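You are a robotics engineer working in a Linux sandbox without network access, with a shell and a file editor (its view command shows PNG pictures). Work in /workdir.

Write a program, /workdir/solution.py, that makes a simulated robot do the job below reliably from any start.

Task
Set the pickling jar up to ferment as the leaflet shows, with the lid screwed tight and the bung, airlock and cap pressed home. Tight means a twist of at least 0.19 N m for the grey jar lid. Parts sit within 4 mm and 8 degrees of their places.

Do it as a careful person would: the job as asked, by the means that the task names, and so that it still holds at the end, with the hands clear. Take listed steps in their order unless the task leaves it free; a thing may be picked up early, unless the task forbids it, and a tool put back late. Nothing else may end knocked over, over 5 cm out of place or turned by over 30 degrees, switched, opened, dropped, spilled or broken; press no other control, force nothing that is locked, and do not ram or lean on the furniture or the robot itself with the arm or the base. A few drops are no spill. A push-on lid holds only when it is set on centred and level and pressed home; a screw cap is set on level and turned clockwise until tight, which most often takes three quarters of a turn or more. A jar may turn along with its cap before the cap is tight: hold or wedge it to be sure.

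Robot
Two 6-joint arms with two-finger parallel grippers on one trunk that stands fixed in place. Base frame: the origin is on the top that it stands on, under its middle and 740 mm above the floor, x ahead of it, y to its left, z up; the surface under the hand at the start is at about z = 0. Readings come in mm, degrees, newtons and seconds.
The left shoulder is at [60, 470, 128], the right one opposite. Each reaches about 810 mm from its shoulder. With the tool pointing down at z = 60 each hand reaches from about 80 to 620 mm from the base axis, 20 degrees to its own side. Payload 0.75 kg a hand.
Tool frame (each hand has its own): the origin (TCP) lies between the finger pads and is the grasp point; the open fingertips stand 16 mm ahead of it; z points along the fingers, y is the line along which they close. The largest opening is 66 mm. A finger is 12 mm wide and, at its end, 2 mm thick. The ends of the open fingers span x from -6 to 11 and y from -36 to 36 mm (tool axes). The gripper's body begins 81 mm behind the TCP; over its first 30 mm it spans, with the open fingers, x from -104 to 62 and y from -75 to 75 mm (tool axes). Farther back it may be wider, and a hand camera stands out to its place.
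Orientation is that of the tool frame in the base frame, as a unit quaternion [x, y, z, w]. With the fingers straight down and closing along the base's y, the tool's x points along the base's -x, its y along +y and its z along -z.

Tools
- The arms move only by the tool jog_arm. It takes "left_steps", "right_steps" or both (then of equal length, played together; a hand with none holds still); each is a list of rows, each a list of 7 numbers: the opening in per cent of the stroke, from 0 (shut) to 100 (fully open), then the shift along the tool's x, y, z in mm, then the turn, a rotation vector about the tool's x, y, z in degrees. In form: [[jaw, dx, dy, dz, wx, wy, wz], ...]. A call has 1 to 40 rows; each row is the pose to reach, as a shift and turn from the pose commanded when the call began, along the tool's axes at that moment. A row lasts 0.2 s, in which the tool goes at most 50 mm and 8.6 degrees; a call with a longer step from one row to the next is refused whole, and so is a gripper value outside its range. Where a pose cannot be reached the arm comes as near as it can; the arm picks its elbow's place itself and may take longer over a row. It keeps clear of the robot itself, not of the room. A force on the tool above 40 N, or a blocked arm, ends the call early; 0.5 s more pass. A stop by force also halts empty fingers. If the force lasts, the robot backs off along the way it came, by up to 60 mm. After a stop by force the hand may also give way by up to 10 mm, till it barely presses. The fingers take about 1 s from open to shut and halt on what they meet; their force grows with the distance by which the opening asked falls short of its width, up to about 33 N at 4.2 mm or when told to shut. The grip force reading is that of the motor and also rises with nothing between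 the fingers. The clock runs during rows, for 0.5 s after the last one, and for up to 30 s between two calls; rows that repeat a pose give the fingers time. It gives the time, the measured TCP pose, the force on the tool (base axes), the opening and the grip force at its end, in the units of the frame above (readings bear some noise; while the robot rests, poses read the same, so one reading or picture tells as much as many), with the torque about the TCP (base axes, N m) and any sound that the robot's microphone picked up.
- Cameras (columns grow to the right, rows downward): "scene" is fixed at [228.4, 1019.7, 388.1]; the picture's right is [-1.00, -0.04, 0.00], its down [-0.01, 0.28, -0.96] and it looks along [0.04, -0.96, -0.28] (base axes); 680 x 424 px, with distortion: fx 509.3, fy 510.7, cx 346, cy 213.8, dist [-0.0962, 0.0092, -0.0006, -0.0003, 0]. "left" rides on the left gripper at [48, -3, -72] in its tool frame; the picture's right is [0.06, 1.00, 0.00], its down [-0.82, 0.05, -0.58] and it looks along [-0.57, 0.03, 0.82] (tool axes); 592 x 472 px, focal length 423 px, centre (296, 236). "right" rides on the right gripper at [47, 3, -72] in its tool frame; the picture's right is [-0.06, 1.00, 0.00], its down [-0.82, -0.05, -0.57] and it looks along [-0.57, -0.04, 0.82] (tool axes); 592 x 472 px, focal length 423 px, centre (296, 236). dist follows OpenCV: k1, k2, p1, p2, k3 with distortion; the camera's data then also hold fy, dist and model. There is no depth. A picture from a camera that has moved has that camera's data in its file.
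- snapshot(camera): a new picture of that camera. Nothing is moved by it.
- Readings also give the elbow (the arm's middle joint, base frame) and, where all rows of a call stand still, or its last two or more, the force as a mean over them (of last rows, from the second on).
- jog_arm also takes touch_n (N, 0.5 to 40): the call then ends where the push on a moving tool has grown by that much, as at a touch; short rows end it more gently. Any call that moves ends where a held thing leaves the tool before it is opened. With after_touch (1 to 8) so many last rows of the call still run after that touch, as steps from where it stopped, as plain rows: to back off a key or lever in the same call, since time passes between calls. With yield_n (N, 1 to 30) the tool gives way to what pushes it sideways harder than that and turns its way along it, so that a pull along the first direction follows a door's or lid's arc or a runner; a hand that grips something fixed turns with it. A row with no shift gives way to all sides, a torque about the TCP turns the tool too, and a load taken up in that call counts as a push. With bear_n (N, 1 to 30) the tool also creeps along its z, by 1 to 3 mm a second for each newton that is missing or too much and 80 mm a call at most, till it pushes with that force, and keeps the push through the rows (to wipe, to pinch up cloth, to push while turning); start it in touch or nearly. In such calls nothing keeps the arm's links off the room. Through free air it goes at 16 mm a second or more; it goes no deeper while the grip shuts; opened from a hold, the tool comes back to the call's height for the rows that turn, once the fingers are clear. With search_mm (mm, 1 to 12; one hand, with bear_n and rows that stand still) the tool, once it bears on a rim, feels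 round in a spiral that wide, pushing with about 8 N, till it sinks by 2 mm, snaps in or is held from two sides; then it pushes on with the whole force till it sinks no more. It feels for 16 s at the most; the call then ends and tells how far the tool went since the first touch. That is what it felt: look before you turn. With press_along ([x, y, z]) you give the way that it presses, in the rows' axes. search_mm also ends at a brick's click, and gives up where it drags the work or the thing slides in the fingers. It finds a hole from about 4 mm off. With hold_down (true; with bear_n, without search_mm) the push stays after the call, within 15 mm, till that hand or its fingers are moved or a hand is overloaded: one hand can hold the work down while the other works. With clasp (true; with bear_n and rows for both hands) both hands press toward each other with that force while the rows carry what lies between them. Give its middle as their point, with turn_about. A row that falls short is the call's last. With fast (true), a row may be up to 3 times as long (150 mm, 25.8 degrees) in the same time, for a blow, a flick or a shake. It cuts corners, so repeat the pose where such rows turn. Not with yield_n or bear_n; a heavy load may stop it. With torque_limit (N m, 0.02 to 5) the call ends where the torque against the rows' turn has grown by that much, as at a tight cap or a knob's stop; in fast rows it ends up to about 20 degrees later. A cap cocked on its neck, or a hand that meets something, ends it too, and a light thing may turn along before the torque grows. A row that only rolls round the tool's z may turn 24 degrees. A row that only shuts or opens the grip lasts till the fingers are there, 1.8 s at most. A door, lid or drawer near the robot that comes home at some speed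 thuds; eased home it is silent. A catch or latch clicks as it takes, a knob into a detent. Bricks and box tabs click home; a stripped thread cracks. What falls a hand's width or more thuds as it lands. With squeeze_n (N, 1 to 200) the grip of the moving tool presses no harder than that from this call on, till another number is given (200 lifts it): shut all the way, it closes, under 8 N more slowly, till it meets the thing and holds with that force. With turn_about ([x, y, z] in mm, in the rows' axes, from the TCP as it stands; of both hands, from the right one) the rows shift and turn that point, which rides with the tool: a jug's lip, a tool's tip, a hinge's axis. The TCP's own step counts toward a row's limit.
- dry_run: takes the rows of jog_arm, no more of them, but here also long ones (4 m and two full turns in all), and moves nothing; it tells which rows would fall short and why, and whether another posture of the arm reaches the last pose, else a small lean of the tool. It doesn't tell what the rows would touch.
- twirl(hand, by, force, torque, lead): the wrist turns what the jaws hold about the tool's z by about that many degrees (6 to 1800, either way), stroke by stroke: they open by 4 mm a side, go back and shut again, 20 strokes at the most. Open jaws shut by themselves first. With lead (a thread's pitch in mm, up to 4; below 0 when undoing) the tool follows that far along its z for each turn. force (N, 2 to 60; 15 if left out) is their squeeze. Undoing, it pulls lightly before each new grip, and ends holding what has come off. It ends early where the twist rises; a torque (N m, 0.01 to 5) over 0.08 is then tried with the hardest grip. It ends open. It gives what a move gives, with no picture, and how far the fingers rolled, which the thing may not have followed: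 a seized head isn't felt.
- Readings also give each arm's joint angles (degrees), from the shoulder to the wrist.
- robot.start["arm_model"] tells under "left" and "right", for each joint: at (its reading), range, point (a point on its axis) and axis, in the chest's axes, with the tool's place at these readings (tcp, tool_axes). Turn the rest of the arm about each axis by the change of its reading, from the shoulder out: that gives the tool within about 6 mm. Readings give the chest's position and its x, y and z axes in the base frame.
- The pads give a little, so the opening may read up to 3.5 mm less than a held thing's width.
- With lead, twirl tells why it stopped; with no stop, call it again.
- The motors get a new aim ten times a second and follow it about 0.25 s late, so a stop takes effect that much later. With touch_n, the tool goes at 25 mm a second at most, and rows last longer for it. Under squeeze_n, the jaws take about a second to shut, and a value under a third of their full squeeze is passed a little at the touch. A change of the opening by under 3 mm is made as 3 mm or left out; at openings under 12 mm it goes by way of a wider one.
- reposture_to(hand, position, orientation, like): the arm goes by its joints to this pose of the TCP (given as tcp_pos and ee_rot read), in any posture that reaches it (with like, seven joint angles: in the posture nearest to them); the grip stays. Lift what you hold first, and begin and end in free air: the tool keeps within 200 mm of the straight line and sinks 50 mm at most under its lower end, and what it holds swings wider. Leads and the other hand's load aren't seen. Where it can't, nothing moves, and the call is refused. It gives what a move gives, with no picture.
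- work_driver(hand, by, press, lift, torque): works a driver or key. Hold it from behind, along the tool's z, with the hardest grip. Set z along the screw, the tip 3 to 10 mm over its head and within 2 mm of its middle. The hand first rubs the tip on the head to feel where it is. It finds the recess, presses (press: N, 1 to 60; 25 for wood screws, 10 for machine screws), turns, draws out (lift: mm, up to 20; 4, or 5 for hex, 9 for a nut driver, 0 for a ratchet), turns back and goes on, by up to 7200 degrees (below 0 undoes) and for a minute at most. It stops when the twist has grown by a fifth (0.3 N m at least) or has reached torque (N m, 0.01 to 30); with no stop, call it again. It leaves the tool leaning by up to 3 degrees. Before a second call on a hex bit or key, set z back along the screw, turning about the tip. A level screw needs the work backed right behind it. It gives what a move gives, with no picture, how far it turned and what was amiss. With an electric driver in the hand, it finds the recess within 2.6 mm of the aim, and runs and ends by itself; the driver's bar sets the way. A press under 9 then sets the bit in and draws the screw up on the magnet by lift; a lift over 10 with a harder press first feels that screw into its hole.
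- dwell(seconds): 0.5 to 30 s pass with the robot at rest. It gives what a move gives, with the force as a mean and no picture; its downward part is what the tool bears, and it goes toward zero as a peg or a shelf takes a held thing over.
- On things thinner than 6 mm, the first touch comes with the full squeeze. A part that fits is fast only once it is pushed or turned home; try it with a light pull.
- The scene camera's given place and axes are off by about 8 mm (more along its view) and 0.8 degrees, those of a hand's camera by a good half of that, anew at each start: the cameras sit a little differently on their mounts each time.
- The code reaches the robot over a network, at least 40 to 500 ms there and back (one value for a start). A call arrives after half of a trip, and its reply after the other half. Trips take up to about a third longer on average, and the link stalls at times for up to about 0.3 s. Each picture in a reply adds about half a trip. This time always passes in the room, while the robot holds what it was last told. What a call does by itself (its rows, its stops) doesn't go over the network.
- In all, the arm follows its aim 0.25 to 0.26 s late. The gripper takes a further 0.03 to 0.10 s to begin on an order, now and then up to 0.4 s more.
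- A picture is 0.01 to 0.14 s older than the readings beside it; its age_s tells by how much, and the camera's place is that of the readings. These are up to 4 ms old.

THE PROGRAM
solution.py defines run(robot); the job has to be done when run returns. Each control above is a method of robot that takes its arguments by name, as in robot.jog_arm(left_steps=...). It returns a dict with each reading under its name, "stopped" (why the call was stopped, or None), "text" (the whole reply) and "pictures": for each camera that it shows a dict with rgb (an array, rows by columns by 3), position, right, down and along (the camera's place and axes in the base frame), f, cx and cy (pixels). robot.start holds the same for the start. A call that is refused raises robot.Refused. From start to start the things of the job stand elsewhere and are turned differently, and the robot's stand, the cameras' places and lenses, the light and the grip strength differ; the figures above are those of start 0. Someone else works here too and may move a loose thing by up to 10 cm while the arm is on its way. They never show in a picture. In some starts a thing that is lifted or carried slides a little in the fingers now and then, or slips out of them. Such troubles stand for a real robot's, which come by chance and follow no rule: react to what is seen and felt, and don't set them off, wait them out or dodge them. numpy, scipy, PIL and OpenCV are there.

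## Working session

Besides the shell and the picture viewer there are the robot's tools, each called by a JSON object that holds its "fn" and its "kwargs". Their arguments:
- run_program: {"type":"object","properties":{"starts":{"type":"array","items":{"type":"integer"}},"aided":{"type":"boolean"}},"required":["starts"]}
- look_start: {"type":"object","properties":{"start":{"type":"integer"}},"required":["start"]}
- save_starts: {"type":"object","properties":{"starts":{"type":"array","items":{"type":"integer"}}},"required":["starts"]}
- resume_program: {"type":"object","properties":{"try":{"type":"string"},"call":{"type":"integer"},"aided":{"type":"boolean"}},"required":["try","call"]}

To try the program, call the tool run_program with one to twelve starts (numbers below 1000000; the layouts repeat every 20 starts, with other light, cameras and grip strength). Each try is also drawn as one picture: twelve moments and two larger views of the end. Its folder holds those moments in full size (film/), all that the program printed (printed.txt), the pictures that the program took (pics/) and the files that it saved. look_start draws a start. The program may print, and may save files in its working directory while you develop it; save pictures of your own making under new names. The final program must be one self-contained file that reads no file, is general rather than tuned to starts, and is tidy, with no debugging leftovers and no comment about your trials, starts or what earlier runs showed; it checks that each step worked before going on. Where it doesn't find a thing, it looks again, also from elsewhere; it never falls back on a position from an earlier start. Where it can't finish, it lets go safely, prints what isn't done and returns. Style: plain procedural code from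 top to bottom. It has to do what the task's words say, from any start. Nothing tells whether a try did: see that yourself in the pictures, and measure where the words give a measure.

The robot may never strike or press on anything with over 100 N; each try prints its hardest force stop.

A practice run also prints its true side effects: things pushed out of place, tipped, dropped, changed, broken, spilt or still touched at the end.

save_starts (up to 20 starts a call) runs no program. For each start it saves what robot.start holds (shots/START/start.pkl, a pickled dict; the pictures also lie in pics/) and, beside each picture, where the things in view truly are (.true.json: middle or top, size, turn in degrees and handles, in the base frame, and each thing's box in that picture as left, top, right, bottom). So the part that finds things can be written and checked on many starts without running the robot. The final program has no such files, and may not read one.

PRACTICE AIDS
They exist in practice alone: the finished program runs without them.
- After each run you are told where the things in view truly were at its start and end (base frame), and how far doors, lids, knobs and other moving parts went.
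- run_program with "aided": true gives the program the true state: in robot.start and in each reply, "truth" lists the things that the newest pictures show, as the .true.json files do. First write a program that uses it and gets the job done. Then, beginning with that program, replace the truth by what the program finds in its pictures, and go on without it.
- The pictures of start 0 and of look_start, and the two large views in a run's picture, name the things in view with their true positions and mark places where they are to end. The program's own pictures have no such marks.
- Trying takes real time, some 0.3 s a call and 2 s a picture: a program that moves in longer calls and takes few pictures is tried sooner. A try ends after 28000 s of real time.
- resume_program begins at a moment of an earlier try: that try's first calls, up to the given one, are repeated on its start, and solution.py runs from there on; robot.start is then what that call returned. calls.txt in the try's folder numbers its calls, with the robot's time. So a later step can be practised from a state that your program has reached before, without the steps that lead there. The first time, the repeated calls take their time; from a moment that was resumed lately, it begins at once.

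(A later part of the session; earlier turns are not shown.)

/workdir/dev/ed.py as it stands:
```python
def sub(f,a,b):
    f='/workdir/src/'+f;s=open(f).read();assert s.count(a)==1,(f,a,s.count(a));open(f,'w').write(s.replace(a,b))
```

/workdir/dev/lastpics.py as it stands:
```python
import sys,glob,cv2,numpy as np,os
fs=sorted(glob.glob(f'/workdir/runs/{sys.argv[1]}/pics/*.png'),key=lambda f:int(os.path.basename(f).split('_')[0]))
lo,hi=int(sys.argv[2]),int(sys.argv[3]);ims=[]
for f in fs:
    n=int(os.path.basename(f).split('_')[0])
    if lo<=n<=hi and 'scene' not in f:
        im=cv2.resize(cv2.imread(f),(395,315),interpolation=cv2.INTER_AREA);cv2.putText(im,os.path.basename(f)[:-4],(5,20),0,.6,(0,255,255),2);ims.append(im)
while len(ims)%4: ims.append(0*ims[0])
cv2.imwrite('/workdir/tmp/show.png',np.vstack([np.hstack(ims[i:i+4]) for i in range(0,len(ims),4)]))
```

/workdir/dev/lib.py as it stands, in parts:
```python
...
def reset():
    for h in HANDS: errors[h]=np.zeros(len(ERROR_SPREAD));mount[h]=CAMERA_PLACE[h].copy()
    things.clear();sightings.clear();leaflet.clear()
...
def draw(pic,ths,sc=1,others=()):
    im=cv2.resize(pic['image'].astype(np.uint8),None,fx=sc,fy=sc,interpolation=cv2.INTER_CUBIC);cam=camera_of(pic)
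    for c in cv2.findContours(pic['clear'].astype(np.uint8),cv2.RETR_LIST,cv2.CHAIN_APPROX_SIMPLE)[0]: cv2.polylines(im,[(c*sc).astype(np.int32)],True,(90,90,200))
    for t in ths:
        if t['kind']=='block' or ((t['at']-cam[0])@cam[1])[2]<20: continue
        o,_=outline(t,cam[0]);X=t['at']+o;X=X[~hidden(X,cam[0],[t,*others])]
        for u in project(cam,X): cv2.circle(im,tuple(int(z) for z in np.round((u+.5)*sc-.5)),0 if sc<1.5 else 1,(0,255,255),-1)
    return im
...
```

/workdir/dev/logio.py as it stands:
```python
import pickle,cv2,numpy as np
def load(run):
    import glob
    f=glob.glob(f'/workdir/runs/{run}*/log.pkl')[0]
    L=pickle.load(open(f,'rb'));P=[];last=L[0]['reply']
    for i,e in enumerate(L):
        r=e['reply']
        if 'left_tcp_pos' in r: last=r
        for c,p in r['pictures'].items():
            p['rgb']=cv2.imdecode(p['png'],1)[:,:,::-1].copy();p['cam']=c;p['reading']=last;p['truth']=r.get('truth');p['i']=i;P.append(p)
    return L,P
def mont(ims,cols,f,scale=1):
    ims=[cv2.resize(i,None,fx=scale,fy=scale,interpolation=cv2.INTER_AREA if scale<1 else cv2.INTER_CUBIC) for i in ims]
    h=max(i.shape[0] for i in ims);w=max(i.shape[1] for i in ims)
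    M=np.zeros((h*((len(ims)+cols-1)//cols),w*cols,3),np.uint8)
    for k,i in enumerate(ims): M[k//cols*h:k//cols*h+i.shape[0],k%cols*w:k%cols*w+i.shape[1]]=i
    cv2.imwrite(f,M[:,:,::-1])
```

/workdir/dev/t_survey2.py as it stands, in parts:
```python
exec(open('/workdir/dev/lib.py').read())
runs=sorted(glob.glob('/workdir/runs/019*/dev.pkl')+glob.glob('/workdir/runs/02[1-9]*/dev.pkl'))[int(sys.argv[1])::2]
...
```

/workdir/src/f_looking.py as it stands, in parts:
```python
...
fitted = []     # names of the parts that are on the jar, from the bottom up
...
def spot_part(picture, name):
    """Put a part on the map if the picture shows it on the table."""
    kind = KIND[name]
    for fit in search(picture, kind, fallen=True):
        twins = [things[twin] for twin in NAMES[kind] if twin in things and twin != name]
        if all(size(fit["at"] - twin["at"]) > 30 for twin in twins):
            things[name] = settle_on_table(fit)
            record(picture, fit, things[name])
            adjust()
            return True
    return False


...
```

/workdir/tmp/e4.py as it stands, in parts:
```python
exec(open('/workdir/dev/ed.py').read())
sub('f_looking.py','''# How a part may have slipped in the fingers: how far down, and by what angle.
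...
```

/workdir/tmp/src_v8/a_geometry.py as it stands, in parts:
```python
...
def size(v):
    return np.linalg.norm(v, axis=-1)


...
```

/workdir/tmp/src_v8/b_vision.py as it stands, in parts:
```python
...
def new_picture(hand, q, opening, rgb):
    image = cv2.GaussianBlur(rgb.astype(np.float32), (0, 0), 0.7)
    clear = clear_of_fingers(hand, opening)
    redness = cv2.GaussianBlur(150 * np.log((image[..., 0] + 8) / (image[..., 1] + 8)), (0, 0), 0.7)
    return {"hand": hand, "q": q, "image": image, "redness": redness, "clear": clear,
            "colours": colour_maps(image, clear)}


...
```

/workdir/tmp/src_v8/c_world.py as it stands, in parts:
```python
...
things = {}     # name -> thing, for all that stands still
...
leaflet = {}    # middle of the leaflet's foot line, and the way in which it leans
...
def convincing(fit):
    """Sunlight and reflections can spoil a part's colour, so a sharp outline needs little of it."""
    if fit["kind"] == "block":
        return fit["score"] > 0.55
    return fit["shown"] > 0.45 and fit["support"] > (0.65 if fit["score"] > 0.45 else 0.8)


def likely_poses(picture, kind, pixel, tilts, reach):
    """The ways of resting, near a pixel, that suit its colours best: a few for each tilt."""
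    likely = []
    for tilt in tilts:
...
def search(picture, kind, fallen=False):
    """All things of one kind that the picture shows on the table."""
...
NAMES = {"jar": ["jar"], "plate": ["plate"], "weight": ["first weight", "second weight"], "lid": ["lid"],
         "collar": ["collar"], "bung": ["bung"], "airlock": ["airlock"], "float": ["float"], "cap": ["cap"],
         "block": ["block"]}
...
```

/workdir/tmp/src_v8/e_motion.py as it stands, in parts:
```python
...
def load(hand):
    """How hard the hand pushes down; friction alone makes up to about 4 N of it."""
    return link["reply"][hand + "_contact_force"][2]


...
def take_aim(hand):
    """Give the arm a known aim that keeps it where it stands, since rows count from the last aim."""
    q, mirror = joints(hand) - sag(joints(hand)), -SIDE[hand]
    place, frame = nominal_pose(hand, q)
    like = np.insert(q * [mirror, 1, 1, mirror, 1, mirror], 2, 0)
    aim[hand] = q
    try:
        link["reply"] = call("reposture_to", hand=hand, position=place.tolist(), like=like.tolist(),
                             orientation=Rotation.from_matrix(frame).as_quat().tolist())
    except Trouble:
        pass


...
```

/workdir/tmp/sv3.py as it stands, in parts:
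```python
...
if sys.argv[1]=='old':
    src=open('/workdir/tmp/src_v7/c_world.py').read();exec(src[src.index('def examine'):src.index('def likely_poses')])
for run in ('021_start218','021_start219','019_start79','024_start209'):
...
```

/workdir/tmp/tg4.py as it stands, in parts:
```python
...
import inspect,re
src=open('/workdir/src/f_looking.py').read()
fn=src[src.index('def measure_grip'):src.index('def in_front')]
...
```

{"fn": "run_program", "kwargs": {"starts": [248,250,251,252,253,254,255,256,257,258]}}

```text
start 248: the program ran to its end; ended at 623 s after 350 calls; force stops 0; side effects: none; picture: runs/026_start248/film.png
truly, at the start (base frame, mm): pickling jar middle [329.0, 168.0, 63.0], turned 155.0 degrees; white press plate middle [112.0, 155.0, 18.0], turned -106.0 degrees; stoneware weight middle [105.0, 290.0, 8.0], turned -62.0 degrees; stoneware weight middle [265.0, 352.0, 8.0], turned -149.0 degrees; green batch collar middle [279.0, -10.0, 8.0], turned -65.0 degrees; blue float middle [114.0, 64.0, 17.0], turned 36.0 degrees; grey jar lid middle [518.0, 48.0, 25.0], turned -137.0 degrees; orange rubber bung middle [454.0, -121.0, 12.0], turned -109.0 degrees; clear airlock middle [141.0, -246.0, 18.0], turned 25.0 degrees; red airlock cap middle [238.0, -177.0, 8.0], turned -24.0 degrees; leaflet middle [603.0, 407.0, 133.0], turned -91.0 degrees
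truly, at the end (base frame, mm): pickling jar middle [330.0, 168.0, 63.0], turned 155.0 degrees; white press plate middle [330.0, 167.0, 106.0], turned -77.0 degrees; stoneware weight middle [330.0, 167.0, 100.0], turned -163.0 degrees; green batch collar middle [330.0, 169.0, 138.0], turned -50.0 degrees; blue float middle [330.0, 168.0, 209.0], turned 68.0 degrees; grey jar lid middle [330.0, 168.0, 135.0], turned 43.0 degrees; orange rubber bung middle [330.0, 168.0, 161.0], turned -53.0 degrees; clear airlock middle [330.0, 168.0, 192.0], turned -120.0 degrees; red airlock cap middle [330.0, 168.0, 226.0], turned 6.0 degrees; leaflet middle [603.0, 407.0, 133.0], turned -91.0 degrees
The fermenter is set up.

start 250: the program ran to its end; ended at 579 s after 380 calls; force stops 0; side effects: none; picture: runs/026_start250/film.png
truly, at the start (base frame, mm): pickling jar middle [102.0, -219.0, 63.0], turned -12.0 degrees; white press plate middle [248.0, -5.0, 18.0], turned 115.0 degrees; stoneware weight middle [375.0, 114.0, 8.0], turned 28.0 degrees; stoneware weight middle [462.0, 106.0, 8.0], turned 56.0 degrees; green batch collar middle [284.0, -206.0, 8.0], turned -116.0 degrees; blue float middle [298.0, -112.0, 17.0], turned -135.0 degrees; grey jar lid middle [498.0, -125.0, 25.0], turned 124.0 degrees; orange rubber bung middle [323.0, -279.0, 12.0], turned 3.0 degrees; clear airlock middle [491.0, -395.0, 18.0], turned 59.0 degrees; red airlock cap middle [502.0, -272.0, 8.0], turned 118.0 degrees; leaflet middle [642.0, 228.0, 133.0], turned -91.0 degrees
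truly, at the end (base frame, mm): pickling jar middle [102.0, -219.0, 63.0], turned -12.0 degrees; white press plate middle [103.0, -218.0, 106.0], turned 130.0 degrees; stoneware weight middle [103.0, -217.0, 100.0], turned 27.0 degrees; green batch collar middle [102.0, -219.0, 138.0], turned -86.0 degrees; blue float middle [101.0, -219.0, 209.0], turned -101.0 degrees; grey jar lid middle [102.0, -219.0, 135.0], turned -14.0 degrees; orange rubber bung middle [102.0, -219.0, 161.0], turned 52.0 degrees; clear airlock middle [102.0, -219.0, 192.0], turned -96.0 degrees; red airlock cap middle [102.0, -219.0, 226.0], turned 178.0 degrees
The fermenter is set up.

start 251: the program ran to its end; ended at 1060 s after 552 calls; force stops 0; side effects: none; picture: runs/026_start251/film.png
truly, at the start (base frame, mm): pickling jar middle [157.0, -80.0, 63.0], turned 75.0 degrees; white press plate middle [326.0, 31.0, 18.0], turned -64.0 degrees; stoneware weight middle [186.0, 259.0, 8.0], turned 126.0 degrees; stoneware weight middle [476.0, 160.0, 8.0], turned -83.0 degrees; green batch collar middle [456.0, -33.0, 8.0], turned 46.0 degrees; blue float middle [256.0, -225.0, 17.0], turned -29.0 degrees; grey jar lid middle [398.0, -267.0, 25.0], turned 106.0 degrees; orange rubber bung middle [158.0, -208.0, 12.0], turned 18.0 degrees; clear airlock middle [193.0, 70.0, 18.0], turned -18.0 degrees; red airlock cap middle [608.0, -151.0, 8.0], turned 157.0 degrees; leaflet middle [649.0, 331.0, 133.0], turned -90.0 degrees
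truly, at the end (base frame, mm): pickling jar middle [98.0, -125.0, 63.0], turned 74.0 degrees; white press plate middle [99.0, -123.0, 106.0], turned -35.0 degrees; stoneware weight middle [99.0, -124.0, 100.0], turned -126.0 degrees; green batch collar middle [98.0, -123.0, 138.0], turned 90.0 degrees; blue float middle [98.0, -126.0, 209.0], turned -2.0 degrees; grey jar lid middle [98.0, -125.0, 135.0], turned -15.0 degrees; orange rubber bung middle [98.0, -125.0, 161.0], turned 46.0 degrees; clear airlock middle [98.0, -125.0, 192.0], turned 77.0 degrees; red airlock cap middle [98.0, -125.0, 226.0], turned -142.0 degrees; leaflet middle [649.0, 331.0, 133.0], turned -90.0 degrees
plate: the jar has been moved
airlock: the jar has been moved
jar: a view is left out, as the jar has been moved
airlock: the jar has been moved
jar: a view is left out, as the jar has been moved
airlock: the jar has been moved
jar: a view is left out, as the jar has been moved
airlock: the jar has been moved
jar: a view is left out, as the jar has been moved
airlock: the jar has been moved
jar: a view is left out, as the jar has been moved
The fermenter is set up.

start 252: the program ran to its end; ended at 608 s after 354 calls; force stops 0; side effects: none; picture: runs/026_start252/film.png
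truly, at the start (base frame, mm): pickling jar middle [277.0, -4.0, 63.0], turned -21.0 degrees; white press plate middle [403.0, 256.0, 18.0], turned -123.0 degrees; stoneware weight middle [238.0, 138.0, 8.0], turned -23.0 degrees; stoneware weight middle [346.0, 127.0, 8.0], turned 8.0 degrees; green batch collar middle [289.0, 245.0, 8.0], turned -24.0 degrees; blue float middle [449.0, -68.0, 17.0], turned -125.0 degrees; grey jar lid middle [183.0, -211.0, 25.0], turned 78.0 degrees; orange rubber bung middle [584.0, -296.0, 12.0], turned -74.0 degrees; clear airlock middle [473.0, 18.0, 18.0], turned 134.0 degrees; red airlock cap middle [528.0, -168.0, 8.0], turned -168.0 degrees; leaflet middle [598.0, 172.0, 133.0], turned -86.0 degrees
truly, at the end (base frame, mm): pickling jar middle [276.0, -5.0, 63.0], turned -21.0 degrees; white press plate middle [277.0, -7.0, 106.0], turned -156.0 degrees; stoneware weight middle [277.0, -6.0, 100.0], turned 22.0 degrees; green batch collar middle [277.0, -6.0, 138.0], turned -37.0 degrees; blue float middle [276.0, -5.0, 209.0], turned -108.0 degrees; grey jar lid middle [276.0, -5.0, 135.0], turned -117.0 degrees; orange rubber bung middle [276.0, -5.0, 161.0], turned -41.0 degrees; clear airlock middle [276.0, -5.0, 192.0], turned -167.0 degrees; red airlock cap middle [276.0, -5.0, 226.0], turned -137.0 degrees
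The fermenter is set up.

start 253: the program ran to its end; ended at 854 s after 502 calls; force stops 0; side effects: none; picture: runs/026_start253/film.png
truly, at the start (base frame, mm): pickling jar middle [151.0, 33.0, 63.0], turned 155.0 degrees; white press plate middle [155.0, 230.0, 18.0], turned 168.0 degrees; stoneware weight middle [24.0, 240.0, 8.0], turned 117.0 degrees; stoneware weight middle [267.0, 299.0, 8.0], turned 114.0 degrees; green batch collar middle [362.0, 95.0, 8.0], turned -21.0 degrees; blue float middle [306.0, -354.0, 17.0], turned 171.0 degrees; grey jar lid middle [158.0, -149.0, 25.0], turned -95.0 degrees; orange rubber bung middle [22.0, -268.0, 12.0], turned -43.0 degrees; clear airlock middle [178.0, -273.0, 18.0], turned 69.0 degrees; red airlock cap middle [411.0, -242.0, 8.0], turned -70.0 degrees; leaflet middle [552.0, 343.0, 133.0], turned -90.0 degrees
truly, at the end (base frame, mm): pickling jar middle [149.0, 33.0, 63.0], turned 154.0 degrees; white press plate middle [148.0, 32.0, 106.0], turned 166.0 degrees; stoneware weight middle [149.0, 32.0, 100.0], turned 70.0 degrees; green batch collar middle [149.0, 34.0, 138.0], turned -51.0 degrees; blue float middle [149.0, 32.0, 209.0], turned -160.0 degrees; grey jar lid middle [149.0, 33.0, 135.0], turned 84.0 degrees; orange rubber bung middle [149.0, 33.0, 161.0], turned -59.0 degrees; clear airlock middle [149.0, 33.0, 192.0], turned -73.0 degrees; red airlock cap middle [149.0, 33.0, 226.0], turned -26.0 degrees; leaflet middle [552.0, 343.0, 133.0], turned -90.0 degrees
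first weight: the first weight is not where it was
airlock: the jar has been moved
jar: a view is left out, as the jar has been moved
airlock: the jar has been moved
jar: a view is left out, as the jar has been moved
airlock: the jar has been moved
jar: a view is left out, as the jar has been moved
airlock: the jar has been moved
jar: a view is left out, as the jar has been moved
The fermenter is set up.

start 254: the program ran to its end; ended at 1048 s after 616 calls; force stops 0; side effects: none; picture: runs/026_start254/film.png
truly, at the start (base frame, mm): pickling jar middle [296.0, 101.0, 63.0], turned -159.0 degrees; white press plate middle [338.0, 380.0, 18.0], turned 152.0 degrees; stoneware weight middle [112.0, 207.0, 8.0], turned -41.0 degrees; stoneware weight middle [441.0, 265.0, 8.0], turned -53.0 degrees; green batch collar middle [151.0, 28.0, 8.0], turned -19.0 degrees; blue float middle [186.0, -297.0, 17.0], turned -39.0 degrees; grey jar lid middle [159.0, -175.0, 25.0], turned 31.0 degrees; orange rubber bung middle [470.0, 82.0, 12.0], turned 165.0 degrees; clear airlock middle [350.0, -28.0, 18.0], turned -22.0 degrees; red airlock cap middle [261.0, -71.0, 8.0], turned 1.0 degrees; leaflet middle [596.0, 351.0, 133.0], turned -88.0 degrees
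truly, at the end (base frame, mm): pickling jar middle [291.0, 102.0, 63.0], turned -164.0 degrees; white press plate middle [292.0, 101.0, 106.0], turned 103.0 degrees; stoneware weight middle [292.0, 100.0, 100.0], turned -89.0 degrees; green batch collar middle [290.0, 102.0, 138.0], turned -3.0 degrees; blue float middle [290.0, 104.0, 209.0], turned 8.0 degrees; grey jar lid middle [291.0, 102.0, 135.0], turned -124.0 degrees; orange rubber bung middle [291.0, 102.0, 161.0], turned 154.0 degrees; clear airlock middle [291.0, 102.0, 192.0], turned -161.0 degrees; red airlock cap middle [291.0, 102.0, 226.0], turned 16.0 degrees; leaflet middle [596.0, 351.0, 133.0], turned -88.0 degrees
lid: the lid is not seen in its place
airlock: the jar has been moved
jar: a view is left out, as the jar has been moved
airlock: the jar has been moved
jar: a view is left out, as the jar has been moved
airlock: the jar has been moved
jar: a view is left out, as the jar has been moved
airlock: the jar has been moved
jar: a view is left out, as the jar has been moved
airlock: the jar has been moved
jar: a view is left out, as the jar has been moved
airlock: the jar has been moved
jar: a view is left out, as the jar has been moved
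float: the float is not where it was
The fermenter is set up.

start 255: the program ran to its end; ended at 1162 s after 552 calls; force stops 1, the hardest at 40 N; side effects: none; picture: runs/026_start255/film.png
truly, at the start (base frame, mm): pickling jar middle [407.0, 117.0, 63.0], turned 93.0 degrees; white press plate middle [183.0, 189.0, 18.0], turned 69.0 degrees; stoneware weight middle [213.0, 77.0, 8.0], turned 154.0 degrees; stoneware weight middle [256.0, 390.0, 8.0], turned -21.0 degrees; green batch collar middle [255.0, 304.0, 8.0], turned 6.0 degrees; blue float middle [547.0, -96.0, 17.0], turned 34.0 degrees; grey jar lid middle [285.0, -316.0, 25.0], turned -138.0 degrees; orange rubber bung middle [102.0, -38.0, 12.0], turned -148.0 degrees; clear airlock middle [306.0, 43.0, 18.0], turned -92.0 degrees; red airlock cap middle [275.0, -167.0, 8.0], turned -138.0 degrees; leaflet middle [591.0, 316.0, 133.0], turned -92.0 degrees
truly, at the end (base frame, mm): pickling jar middle [407.0, 117.0, 63.0], turned 93.0 degrees; white press plate middle [408.0, 116.0, 106.0], turned 82.0 degrees; stoneware weight middle [406.0, 116.0, 100.0], turned 172.0 degrees; green batch collar middle [408.0, 117.0, 138.0], turned 5.0 degrees; blue float middle [547.0, -96.0, 17.0], turned 34.0 degrees; grey jar lid middle [407.0, 117.0, 135.0], turned 103.0 degrees; orange rubber bung middle [407.0, 117.0, 161.0], turned -99.0 degrees; clear airlock middle [306.0, 43.0, 18.0], turned -92.0 degrees; red airlock cap middle [275.0, -167.0, 8.0], turned -138.0 degrees; leaflet middle [591.0, 316.0, 133.0], turned -92.0 degrees
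first weight: the first weight is not where it was
airlock: the jar has been moved
jar: a view is left out, as the jar has been moved
airlock: the jar has been moved
jar: a view is left out, as the jar has been moved
airlock: the jar has been moved
jar: a view is left out, as the jar has been moved
airlock: the jar has been moved
airlock: the jar has been moved
jar: a view is left out, as the jar has been moved
airlock: the jar has been moved
airlock: the jar has been moved
jar: a view is left out, as the jar has been moved
airlock: the jar has been moved
jar: a view is left out, as the jar has been moved
airlock: the jar has been moved
jar: a view is left out, as the jar has been moved
airlock: the jar has been moved
jar: a view is left out, as the jar has been moved
airlock: the jar has been moved
jar: a view is left out, as the jar has been moved
airlock: the jar has been moved
Stopped, as the airlock could not be fitted.
Not done: airlock, float, cap

start 256: the program ran to its end; ended at 664 s after 372 calls; force stops 0; side effects: none; picture: runs/026_start256/film.png
truly, at the start (base frame, mm): pickling jar middle [324.0, 17.0, 63.0], turned 12.0 degrees; white press plate middle [311.0, 211.0, 18.0], turned -122.0 degrees; stoneware weight middle [141.0, 141.0, 8.0], turned 128.0 degrees; stoneware weight middle [202.0, 277.0, 8.0], turned 147.0 degrees; green batch collar middle [475.0, 214.0, 8.0], turned 30.0 degrees; blue float middle [535.0, -16.0, 17.0], turned 165.0 degrees; grey jar lid middle [178.0, -193.0, 25.0], turned 7.0 degrees; orange rubber bung middle [321.0, -194.0, 12.0], turned 6.0 degrees; clear airlock middle [447.0, -320.0, 18.0], turned 100.0 degrees; red airlock cap middle [405.0, -371.0, 8.0], turned 144.0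 degrees; leaflet middle [649.0, 326.0, 133.0], turned -93.0 degrees
truly, at the end (base frame, mm): pickling jar middle [324.0, 17.0, 63.0], turned 12.0 degrees; white press plate middle [324.0, 16.0, 106.0], turned -133.0 degrees; stoneware weight middle [324.0, 16.0, 100.0], turned 134.0 degrees; green batch collar middle [324.0, 17.0, 138.0], turned 1.0 degrees; blue float middle [324.0, 18.0, 209.0], turned -175.0 degrees; grey jar lid middle [324.0, 17.0, 135.0], turned 155.0 degrees; orange rubber bung middle [324.0, 17.0, 161.0], turned 24.0 degrees; clear airlock middle [324.0, 17.0, 192.0], turned -89.0 degrees; red airlock cap middle [324.0, 17.0, 226.0], turned -111.0 degrees; leaflet middle [649.0, 326.0, 133.0], turned -93.0 degrees
The fermenter is set up.

start 257: the program ran to its end; ended at 696 s after 401 calls; force stops 0; side effects: none; picture: runs/026_start257/film.png
truly, at the start (base frame, mm): pickling jar middle [330.0, 99.0, 63.0], turned -163.0 degrees; white press plate middle [145.0, 105.0, 18.0], turned 178.0 degrees; stoneware weight middle [333.0, 320.0, 8.0], turned 172.0 degrees; green batch collar middle [505.0, 90.0, 8.0], turned -49.0 degrees; blue float middle [514.0, -113.0, 17.0], turned -104.0 degrees; grey jar lid middle [200.0, -65.0, 25.0], turned 97.0 degrees; orange rubber bung middle [358.0, -49.0, 12.0], turned -76.0 degrees; clear airlock middle [397.0, -311.0, 18.0], turned -27.0 degrees; red airlock cap middle [455.0, -366.0, 8.0], turned 27.0 degrees; leaflet middle [533.0, 421.0, 133.0], turned -89.0 degrees
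truly, at the end (base frame, mm): pickling jar middle [330.0, 99.0, 63.0], turned -164.0 degrees; white press plate middle [331.0, 98.0, 106.0], turned -166.0 degrees; stoneware weight middle [331.0, 98.0, 100.0], turned 143.0 degrees; green batch collar middle [331.0, 98.0, 138.0], turned -64.0 degrees; blue float middle [329.0, 99.0, 209.0], turned -26.0 degrees; grey jar lid middle [330.0, 99.0, 135.0], turned -83.0 degrees; orange rubber bung middle [330.0, 99.0, 161.0], turned -73.0 degrees; clear airlock middle [330.0, 99.0, 192.0], turned -130.0 degrees; red airlock cap middle [330.0, 99.0, 226.0], turned 117.0 degrees; leaflet middle [533.0, 421.0, 133.0], turned -89.0 degrees
The fermenter is set up.

start 258: the program ran to its end; ended at 526 s after 344 calls; force stops 0; side effects: none; picture: runs/026_start258/film.png
truly, at the start (base frame, mm): pickling jar middle [138.0, -85.0, 63.0], turned -154.0 degrees; white press plate middle [233.0, 224.0, 18.0], turned -90.0 degrees; stoneware weight middle [346.0, 39.0, 8.0], turned 169.0 degrees; stoneware weight middle [332.0, -93.0, 8.0], turned -41.0 degrees; green batch collar middle [178.0, 115.0, 8.0], turned -155.0 degrees; blue float middle [418.0, -82.0, 17.0], turned -130.0 degrees; grey jar lid middle [399.0, -415.0, 25.0], turned -110.0 degrees; orange rubber bung middle [24.0, -240.0, 12.0], turned 25.0 degrees; clear airlock middle [427.0, -211.0, 18.0], turned -40.0 degrees; red airlock cap middle [184.0, -323.0, 8.0], turned 132.0 degrees; leaflet middle [528.0, 230.0, 133.0], turned -91.0 degrees
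truly, at the end (base frame, mm): pickling jar middle [138.0, -86.0, 63.0], turned -154.0 degrees; white press plate middle [136.0, -86.0, 106.0], turned -135.0 degrees; stoneware weight middle [137.0, -86.0, 100.0], turned -26.0 degrees; green batch collar middle [138.0, -85.0, 138.0], turned -155.0 degrees; blue float middle [140.0, -86.0, 209.0], turned -98.0 degrees; grey jar lid middle [138.0, -86.0, 135.0], turned 150.0 degrees; orange rubber bung middle [138.0, -86.0, 161.0], turned 8.0 degrees; clear airlock middle [138.0, -86.0, 192.0], turned -122.0 degrees; red airlock cap middle [138.0, -86.0, 226.0], turned 162.0 degrees; leaflet middle [528.0, 230.0, 133.0], turned -91.0 degrees
The fermenter is set up.
```

```bash
cd /workdir; cat > tmp/j1.py <<'E'
exec(open('/workdir/dev/lib.py').read())
reset()
def camera_of(p): return p['cam']
run=sys.argv[1];jar=np.array(list(map(float,sys.argv[2:4])))
fs=sorted(glob.glob(f'/workdir/runs/{run}/pics/*.png'),key=lambda f:int(os.path.basename(f).split('_')[0]))
ims=[]
for f in fs:
    if 'scene' in f: continue
    h='left' if 'left' in f else 'right'
    rgb=cv2.imread(f)[:,:,::-1].copy();c=json.load(open(f[:-3]+'json'))
    p=new_picture(h,np.zeros(6),66,rgb);p['cam']=(np.array(c['position']),np.array([c['right'],c['down'],c['along']]).T)
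    for fit in search(p,'jar'):
        d=size(fit['at'][:2]-jar)
        if fit['score']<=.45 or d>60:
            print(os.path.basename(f),fit['at'],'off',round(d),'score',round(fit['score'],2),'support',round(float(fit['support']),2),'shown',round(float(fit['shown']),2))
            im=draw(p,[fit]);cv2.putText(im,os.path.basename(f),(5,20),0,.7,(255,255,0),2);ims.append(im)
ims=ims[:3]
if ims: cv2.imwrite(f'/workdir/tmp/j_{run}.png',np.hstack(ims)[:,:,::-1])
E
(python3 tmp/j1.py 026_start255 407 117 > tmp/o1.txt & python3 tmp/j1.py 026_start253 150 33 > tmp/o2.txt; wait); head -14 tmp/o1.txt; echo; head -10 tmp/o2.txt; python3 -c "
import cv2,numpy as np
a=[cv2.imread(f'/workdir/tmp/j_026_start{s}.png') for s in (255,253)];w=max(x.shape[1] for x in a)
cv2.imwrite('/workdir/tmp/show.png',np.vstack([np.pad(x,((0,0),(0,w-x.shape[1]),(0,0))) for x in a]))"
```

```text
314_right.png [547.34 207.48  42.38] off 167 score 0.13 support 0.96 shown 1.0
316_right.png [450.95 289.15  56.75] off 178 score 0.3 support 0.98 shown 1.0
324_left.png [412.81 118.65  38.68] off 6 score 0.39 support 0.88 shown 0.96
334_left.png [414.82 110.44  37.59] off 10 score 0.37 support 0.96 shown 1.0
334_left.png [614.08 174.2   29.23] off 215 score 0.32 support 0.95 shown 1.0
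336_left.png [411.52 113.57  38.1 ] off 6 score 0.26 support 0.91 shown 1.0
336_left.png [367.76 -80.54  22.62] off 201 score 0.3 support 0.8 shown 1.0
346_right.png [450.42 293.55  53.99] off 182 score 0.32 support 0.96 shown 1.0
348_right.png [450.46 294.05  53.61] off 182 score 0.33 support 1.0 shown 1.0
353_left.png [411.7  119.17  40.5 ] off 5 score 0.37 support 0.84 shown 0.85
363_left.png [414.52 110.35  38.61] off 10 score 0.35 support 1.0 shown 1.0
363_left.png [615.49 176.08  28.33] off 217 score 0.26 support 1.0 shown 1.0
365_left.png [411.93 113.96  38.71] off 6 score 0.26 support 0.93 shown 1.0
373_right.png [544.55 211.69  38.3 ] off 167 score 0.34 support 0.98 shown 1.0

314_left.png [149.99  53.84  43.38] off 21 score 0.37 support 1.0 shown 1.0
316_left.png [150.07  38.61  49.81] off 6 score 0.38 support 0.87 shown 1.0
316_left.png [   8.82 -112.69   33.75] off 203 score 0.26 support 0.82 shown 1.0
349_left.png [149.48  53.37  44.87] off 20 score 0.37 support 0.98 shown 1.0
351_left.png [149.43  38.71  49.97] off 6 score 0.37 support 0.89 shown 1.0
351_left.png [   7.21 -112.77   32.97] off 204 score 0.34 support 0.84 shown 1.0
383_left.png [149.63  53.66  43.72] off 21 score 0.37 support 0.96 shown 1.0
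385_left.png [149.52  38.89  49.27] off 6 score 0.38 support 0.91 shown 1.0
385_left.png [   8.11 -113.75   33.04] off 204 score 0.26 support 0.91 shown 1.0
417_left.png [149.56  53.29  43.83] off 20 score 0.37 support 0.96 shown 1.0
```

View /workdir/tmp/show.png

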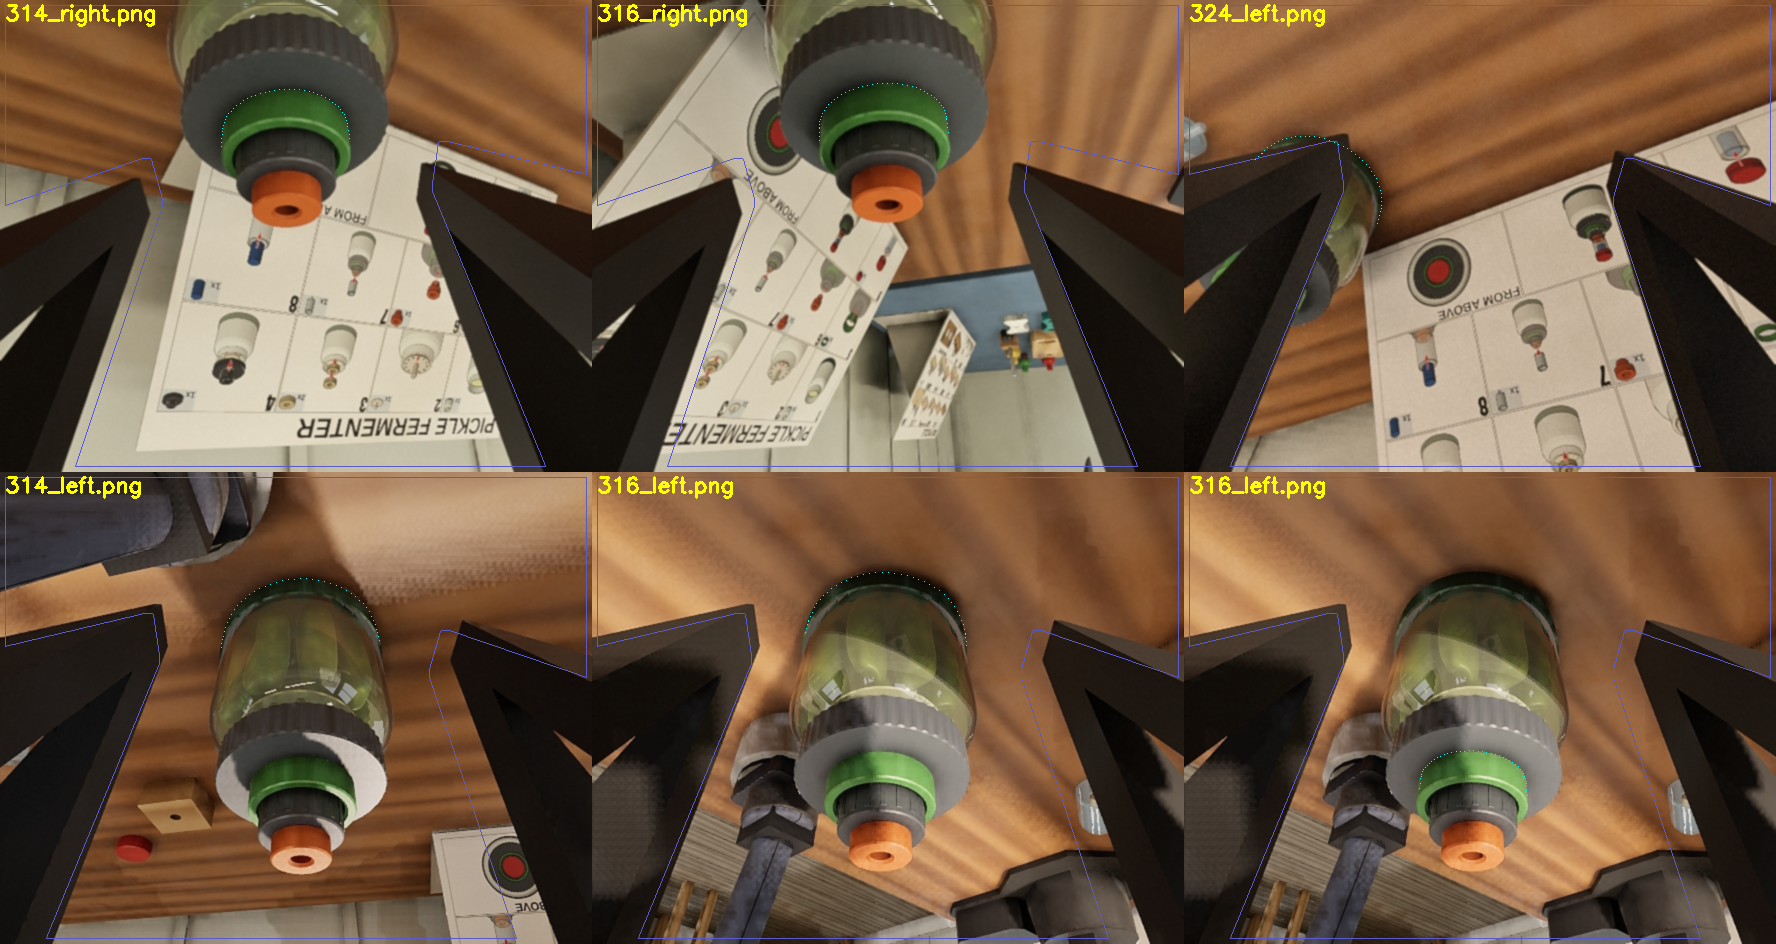

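```bash
cd /workdir; python3 - <<'E'
exec(open('/workdir/dev/ed.py').read())
sub('c_world.py','''    """Sunlight and reflections can spoil a part's colour, so a sharp outline needs little of it."""
    if fit["kind"] == "block":
        return fit["score"] > 0.55
    return fit["shown"] > 0.45 and fit["support"] > (0.65 if fit["score"] > 0.45 else 0.8)
''','''    """Sunlight and reflections can spoil a part's colour, so a sharp outline needs little of it.

    The jar always needs its colour: its outline is just a green arc, like that of the collar.
    """
    if fit["kind"] == "block":
        return fit["score"] > 0.55
    sharp = fit["support"] > 0.8 and fit["kind"] != "jar"
    return fit["shown"] > 0.45 and (sharp or fit["score"] > 0.45 and fit["support"] > 0.65)
''')
E
cat > dev/t_false.py <<'E'
exec(open('/workdir/dev/lib.py').read())
runs=sorted(glob.glob('/workdir/runs/02[34]*/dev.pkl'))[int(sys.argv[1])::2];out=[];t0=time.time()
for f in runs:
    D=pickle.load(open(f,'rb'));run=f.split('/')[-2];leaflet.update(D['leaflet'])
    for k in D['looks']:
        for a,b in zip((things,held,errors,mount),k['before']): a.clear();a.update(b)
        if held: continue
        fitted[:]=k['before'][4];h=k['hand'];r=D['log'][k['i']]['reply']
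        p=new_picture(h,k['q'],k['opening'],np.ascontiguousarray(cv2.imdecode(r['png'][h],1)[:,:,::-1]))
        for kind,names in NAMES.items():
            if kind=='block' or kind!='jar' and all(n in fitted for n in names): continue
            for fit in search(p,kind,fallen=(kind!='airlock')):
                T=[t for t in r.get('truth') or [] if t['name'].split()[-1]==kind and t['centre'][2]<70]
                d=min([size(np.array(t['centre'][:2])-fit['at'][:2]) for t in T]+[999])
                m=min([size(t['at'][:2]-fit['at'][:2]) for n,t in things.items() if t['kind']==kind and n not in fitted]+[999])
                out.append((run,k['n'],kind,min(d,m),fit['score'],float(fit['support']),float(fit['shown']),fit['at'],len(fitted)))
    pickle.dump(out,open(f'/workdir/tmp/false{sys.argv[1]}.pkl','wb'));print(run,round(time.time()-t0),flush=True)
E
(python3 dev/t_false.py 0 > tmp/o1.txt 2>&1 & python3 dev/t_false.py 1 > tmp/o2.txt 2>&1; wait); cat tmp/o1.txt tmp/o2.txt; cat > tmp/fa2.py <<'E'
import pickle,numpy as np,collections
R=pickle.load(open('/workdir/tmp/false0.pkl','rb'))+pickle.load(open('/workdir/tmp/false1.pkl','rb'))
print(collections.Counter(r[2] for r in R), 'weak colour',collections.Counter(r[2] for r in R if r[4]<=.45))
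for r in R:
    if r[3]>35: print(r[0],r[1],r[2],round(r[3]),np.round(r[4:7],2),np.round(r[7]),r[8])
E
python3 tmp/fa2.py
```

```text
023_start201 39
023_start222 101
023_start226 145
023_start228 187
024_start209 230
024_start231 261
024_start234 299
024_start237 330
023_start218 43
023_start223 76
023_start227 117
023_start230 148
024_start229 184
024_start233 229
024_start236 259
024_start238 284
Counter({'cap': 185, 'float': 159, 'airlock': 146, 'weight': 123, 'bung': 116, 'jar': 109, 'collar': 92, 'lid': 63, 'plate': 38}) weak colour Counter({'float': 7, 'weight': 2, 'bung': 1, 'lid': 1})
023_start201 27 weight 375 [0.71 0.74 0.73] [ 202. -152.   50.] 0
023_start201 29 weight 378 [0.7  0.7  0.76] [ 202. -155.   44.] 0
023_start222 27 weight 323 [0.66 0.68 0.54] [134. 117.  34.] 0
023_start222 84 airlock 119 [0.57 0.69 0.47] [418. 107.  34.] 1
023_start222 211 airlock 201 [0.56 0.71 0.6 ] [428. 383.  12.] 4
023_start228 98 airlock 486 [0.73 0.68 0.46] [509.  71.  14.] 3
024_start209 25 weight 479 [0.58 0.69 0.84] [ 171. -302.   24.] 0
024_start209 157 airlock 595 [0.79 0.7  0.47] [113. 383.  18.] 4
024_start209 179 airlock 665 [0.77 0.72 0.48] [ -90. -368.    4.] 4
024_start231 31 weight 196 [0.92 0.67 0.53] [212.  63.  24.] 0
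024_start234 159 airlock 527 [0.73 0.65 0.53] [156. 462.  20.] 4
023_start218 148 airlock 584 [0.67 0.66 0.67] [-110. -453.   -4.] 4
023_start223 249 cap 661 [0.5 0.7 1. ] [-42. 545.   5.] 6
023_start227 53 weight 296 [0.47 0.75 0.68] [215. -50.  36.] 1
023_start227 100 airlock 203 [0.73 0.67 0.46] [475. 254.  17.] 2
023_start230 209 airlock 471 [0.89 0.67 0.5 ] [609.  61. -16.] 4
023_start230 268 airlock 450 [0.68 0.77 0.85] [577.  47.   2.] 6
024_start233 103 airlock 222 [0.85 0.69 0.58] [ 160. -495.   26.] 3
024_start233 251 airlock 279 [0.65 0.66 0.73] [ 159. -551.   -6.] 6
024_start233 262 airlock 224 [0.61 0.66 0.8 ] [ 156. -496.   26.] 6
024_start238 255 airlock 781 [0.63 0.82 0.69] [128. 511.   4.] 6
```

```bash
cd /workdir; cat >> tmp/fa2.py <<'E'
print()
for kind in sorted({r[2] for r in R}):
    a=np.array([r[4:7] for r in R if r[2]==kind and r[3]<=35])
    print(kind,len(a),'support',np.percentile(a[:,1],[0,5,10,25,50]).round(2),'pass .78',np.mean(a[:,1]>.78).round(2),'pass .75',np.mean(a[:,1]>.75).round(2), 'pass joint',np.mean(a[:,1]+.25*a[:,2]>1).round(2))
F=np.array([r[4:7] for r in R if r[3]>35]);print('false pass',np.sum(F[:,1]>.78),np.sum(F[:,1]>.75),np.sum(F[:,1]+.25*F[:,2]>1),len(F))
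E
python3 tmp/fa2.py | tail -11
```

```text
airlock 132 support [0.68 0.76 0.8  0.85 0.89] pass .78 0.93 pass .75 0.95 pass joint 0.86
bung 116 support [0.67 0.84 0.85 0.89 0.93] pass .78 0.97 pass .75 0.98 pass joint 0.97
cap 184 support [0.7  0.83 0.9  0.95 0.97] pass .78 0.98 pass .75 0.99 pass joint 0.98
collar 92 support [0.71 0.76 0.77 0.82 0.88] pass .78 0.87 pass .75 0.96 pass joint 0.89
float 159 support [0.71 0.83 0.85 0.93 0.97] pass .78 0.98 pass .75 0.99 pass joint 0.97
jar 109 support [0.73 0.9  0.93 0.97 1.  ] pass .78 0.98 pass .75 0.98 pass joint 0.98
lid 63 support [0.72 0.74 0.77 0.84 0.87] pass .78 0.86 pass .75 0.92 pass joint 0.81
plate 38 support [0.77 0.82 0.84 0.87 0.92] pass .78 0.97 pass .75 1.0 pass joint 0.95
weight 117 support [0.67 0.9  0.92 0.95 0.96] pass .78 0.98 pass .75 0.99 pass joint 0.98
false pass 1 2 0 21
```

```bash
cd /workdir; python3 - <<'E'
exec(open('/workdir/dev/ed.py').read())
sub('f_looking.py','    for fit in search(picture, kind, fallen=True):\n','    for fit in sorted(search(picture, kind, fallen=True), key=merit, reverse=True):\n')
E
grep -n "" runs/026_start254/calls.txt | sed -n '95,200p' | awk '{printf "%s %s %s | ", $1,$2,$4}' | sed 's/[0-9]*://g' | cut -c1-3000; ls runs/026_start254/pics/*.png | sed 's#.*/##; s/.png//' | sort -n | tr '\n' ' ' | cut -c1-900
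```

```text
95 165.7 snapshot | 96 167.5 jog_arm | 97 168.3 jog_arm | 98 169.1 jog_arm | 99 170.5 jog_arm | 100 172.1 jog_arm | 101 172.2 snapshot | 102 176.1 jog_arm | 103 176.2 snapshot | 104 177.7 jog_arm | 105 177.8 snapshot | 106 178.2 snapshot | 107 179.1 jog_arm | 108 180.0 jog_arm | 109 180.8 jog_arm | 110 181.6 jog_arm | 111 183.4 jog_arm | 112 184.6 jog_arm | 113 185.8 jog_arm | 114 187.0 jog_arm | 115 188.0 jog_arm | 116 189.2 jog_arm | 117 191.0 jog_arm | 118 197.0 jog_arm | 119 198.2 jog_arm | 120 198.3 snapshot | 121 200.3 jog_arm | 122 200.5 snapshot | 123 202.1 jog_arm | 124 203.4 jog_arm | 125 204.8 jog_arm | 126 206.2 jog_arm | 127 207.6 jog_arm | 128 209.1 jog_arm | 129 210.5 jog_arm | 130 211.7 jog_arm | 131 213.1 jog_arm | 132 214.4 jog_arm | 133 215.8 jog_arm | 134 217.1 jog_arm | 135 218.4 jog_arm | 136 219.8 jog_arm | 137 221.3 jog_arm | 138 222.7 jog_arm | 139 223.9 jog_arm | 140 225.1 jog_arm | 141 226.5 jog_arm | 142 227.7 jog_arm | 143 229.1 jog_arm | 144 230.5 jog_arm | 145 231.5 jog_arm | 146 233.8 jog_arm | 147 239.2 jog_arm | 148 244.6 jog_arm | 149 245.9 jog_arm | 150 247.1 jog_arm | 151 247.2 snapshot | 152 248.2 jog_arm | 153 249.0 jog_arm | 154 250.4 jog_arm | 155 251.6 jog_arm | 156 253.0 jog_arm | 157 254.4 jog_arm | 158 255.7 jog_arm | 159 257.1 jog_arm | 160 258.5 jog_arm | 161 259.9 jog_arm | 162 261.1 jog_arm | 163 262.3 jog_arm | 164 263.7 jog_arm | 165 265.1 jog_arm | 166 266.3 jog_arm | 167 267.3 jog_arm | 168 268.2 jog_arm | 169 269.2 jog_arm | 170 270.3 jog_arm | 171 271.3 jog_arm | 172 272.3 jog_arm | 173 273.9 jog_arm | 174 275.7 jog_arm | 175 275.8 snapshot | 176 280.1 jog_arm | 177 280.2 snapshot | 178 285.2 jog_arm | 179 285.2 snapshot | 180 288.4 jog_arm | 181 288.5 snapshot | 182 289.6 reposture_to | 183 290.5 reposture_to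 | 184 292.4 jog_arm | 185 292.5 snapshot | 186 296.0 jog_arm | 187 296.1 snapshot | 188 301.6 jog_arm | 189 301.7 snapshot | 190 306.8 jog_arm | 191 306.9 snapshot | 192 309.8 jog_arm | 193 309.9 snapshot | 194 311.5 jog_arm | 195 311.6 snapshot | 196 313.5 jog_arm | 197 315.2 jog_arm | 198 316.8 jog_arm | 199 316.9 snapshot | 200 320.4 jog_arm | 
000_left 000_right 000_scene 006_left 007_right 009_left 010_right 013_left 014_right 017_left 018_right 020_left 021_right 024_left 025_right 031_left 033_left 036_left 038_left 043_right 045_left 048_left 049_right 060_left 062_left 064_left 069_right 072_left 074_left 080_left 082_left 085_left 089_right 092_left 094_left 103_left 107_left 110_left 112_left 114_left 121_right 123_left 126_left 127_right 143_left 145_left 178_left 204_left 206_left 208_left 210_left 215_left 217_left 219_left 222_left 224_left 226_left 230_right 232_left 234_left 245_left 247_left 249_left 254_right 256_left 258_left 271_left 282_left 286_left 291_right 293_right 301_right 310_right 312_right 314_right 316_right 322_left 325_right 328_left 330_left 332_left 336_left 338_left 340_left 343_right 345_right 348_right 350_right 352_right 357_left 360_right 364_left 366_left 368_left 371_left 373_left 375_le
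```

```bash
cd /workdir; python3 dev/lastpics.py 026_start254 123 224
```

```text
(no output)
```

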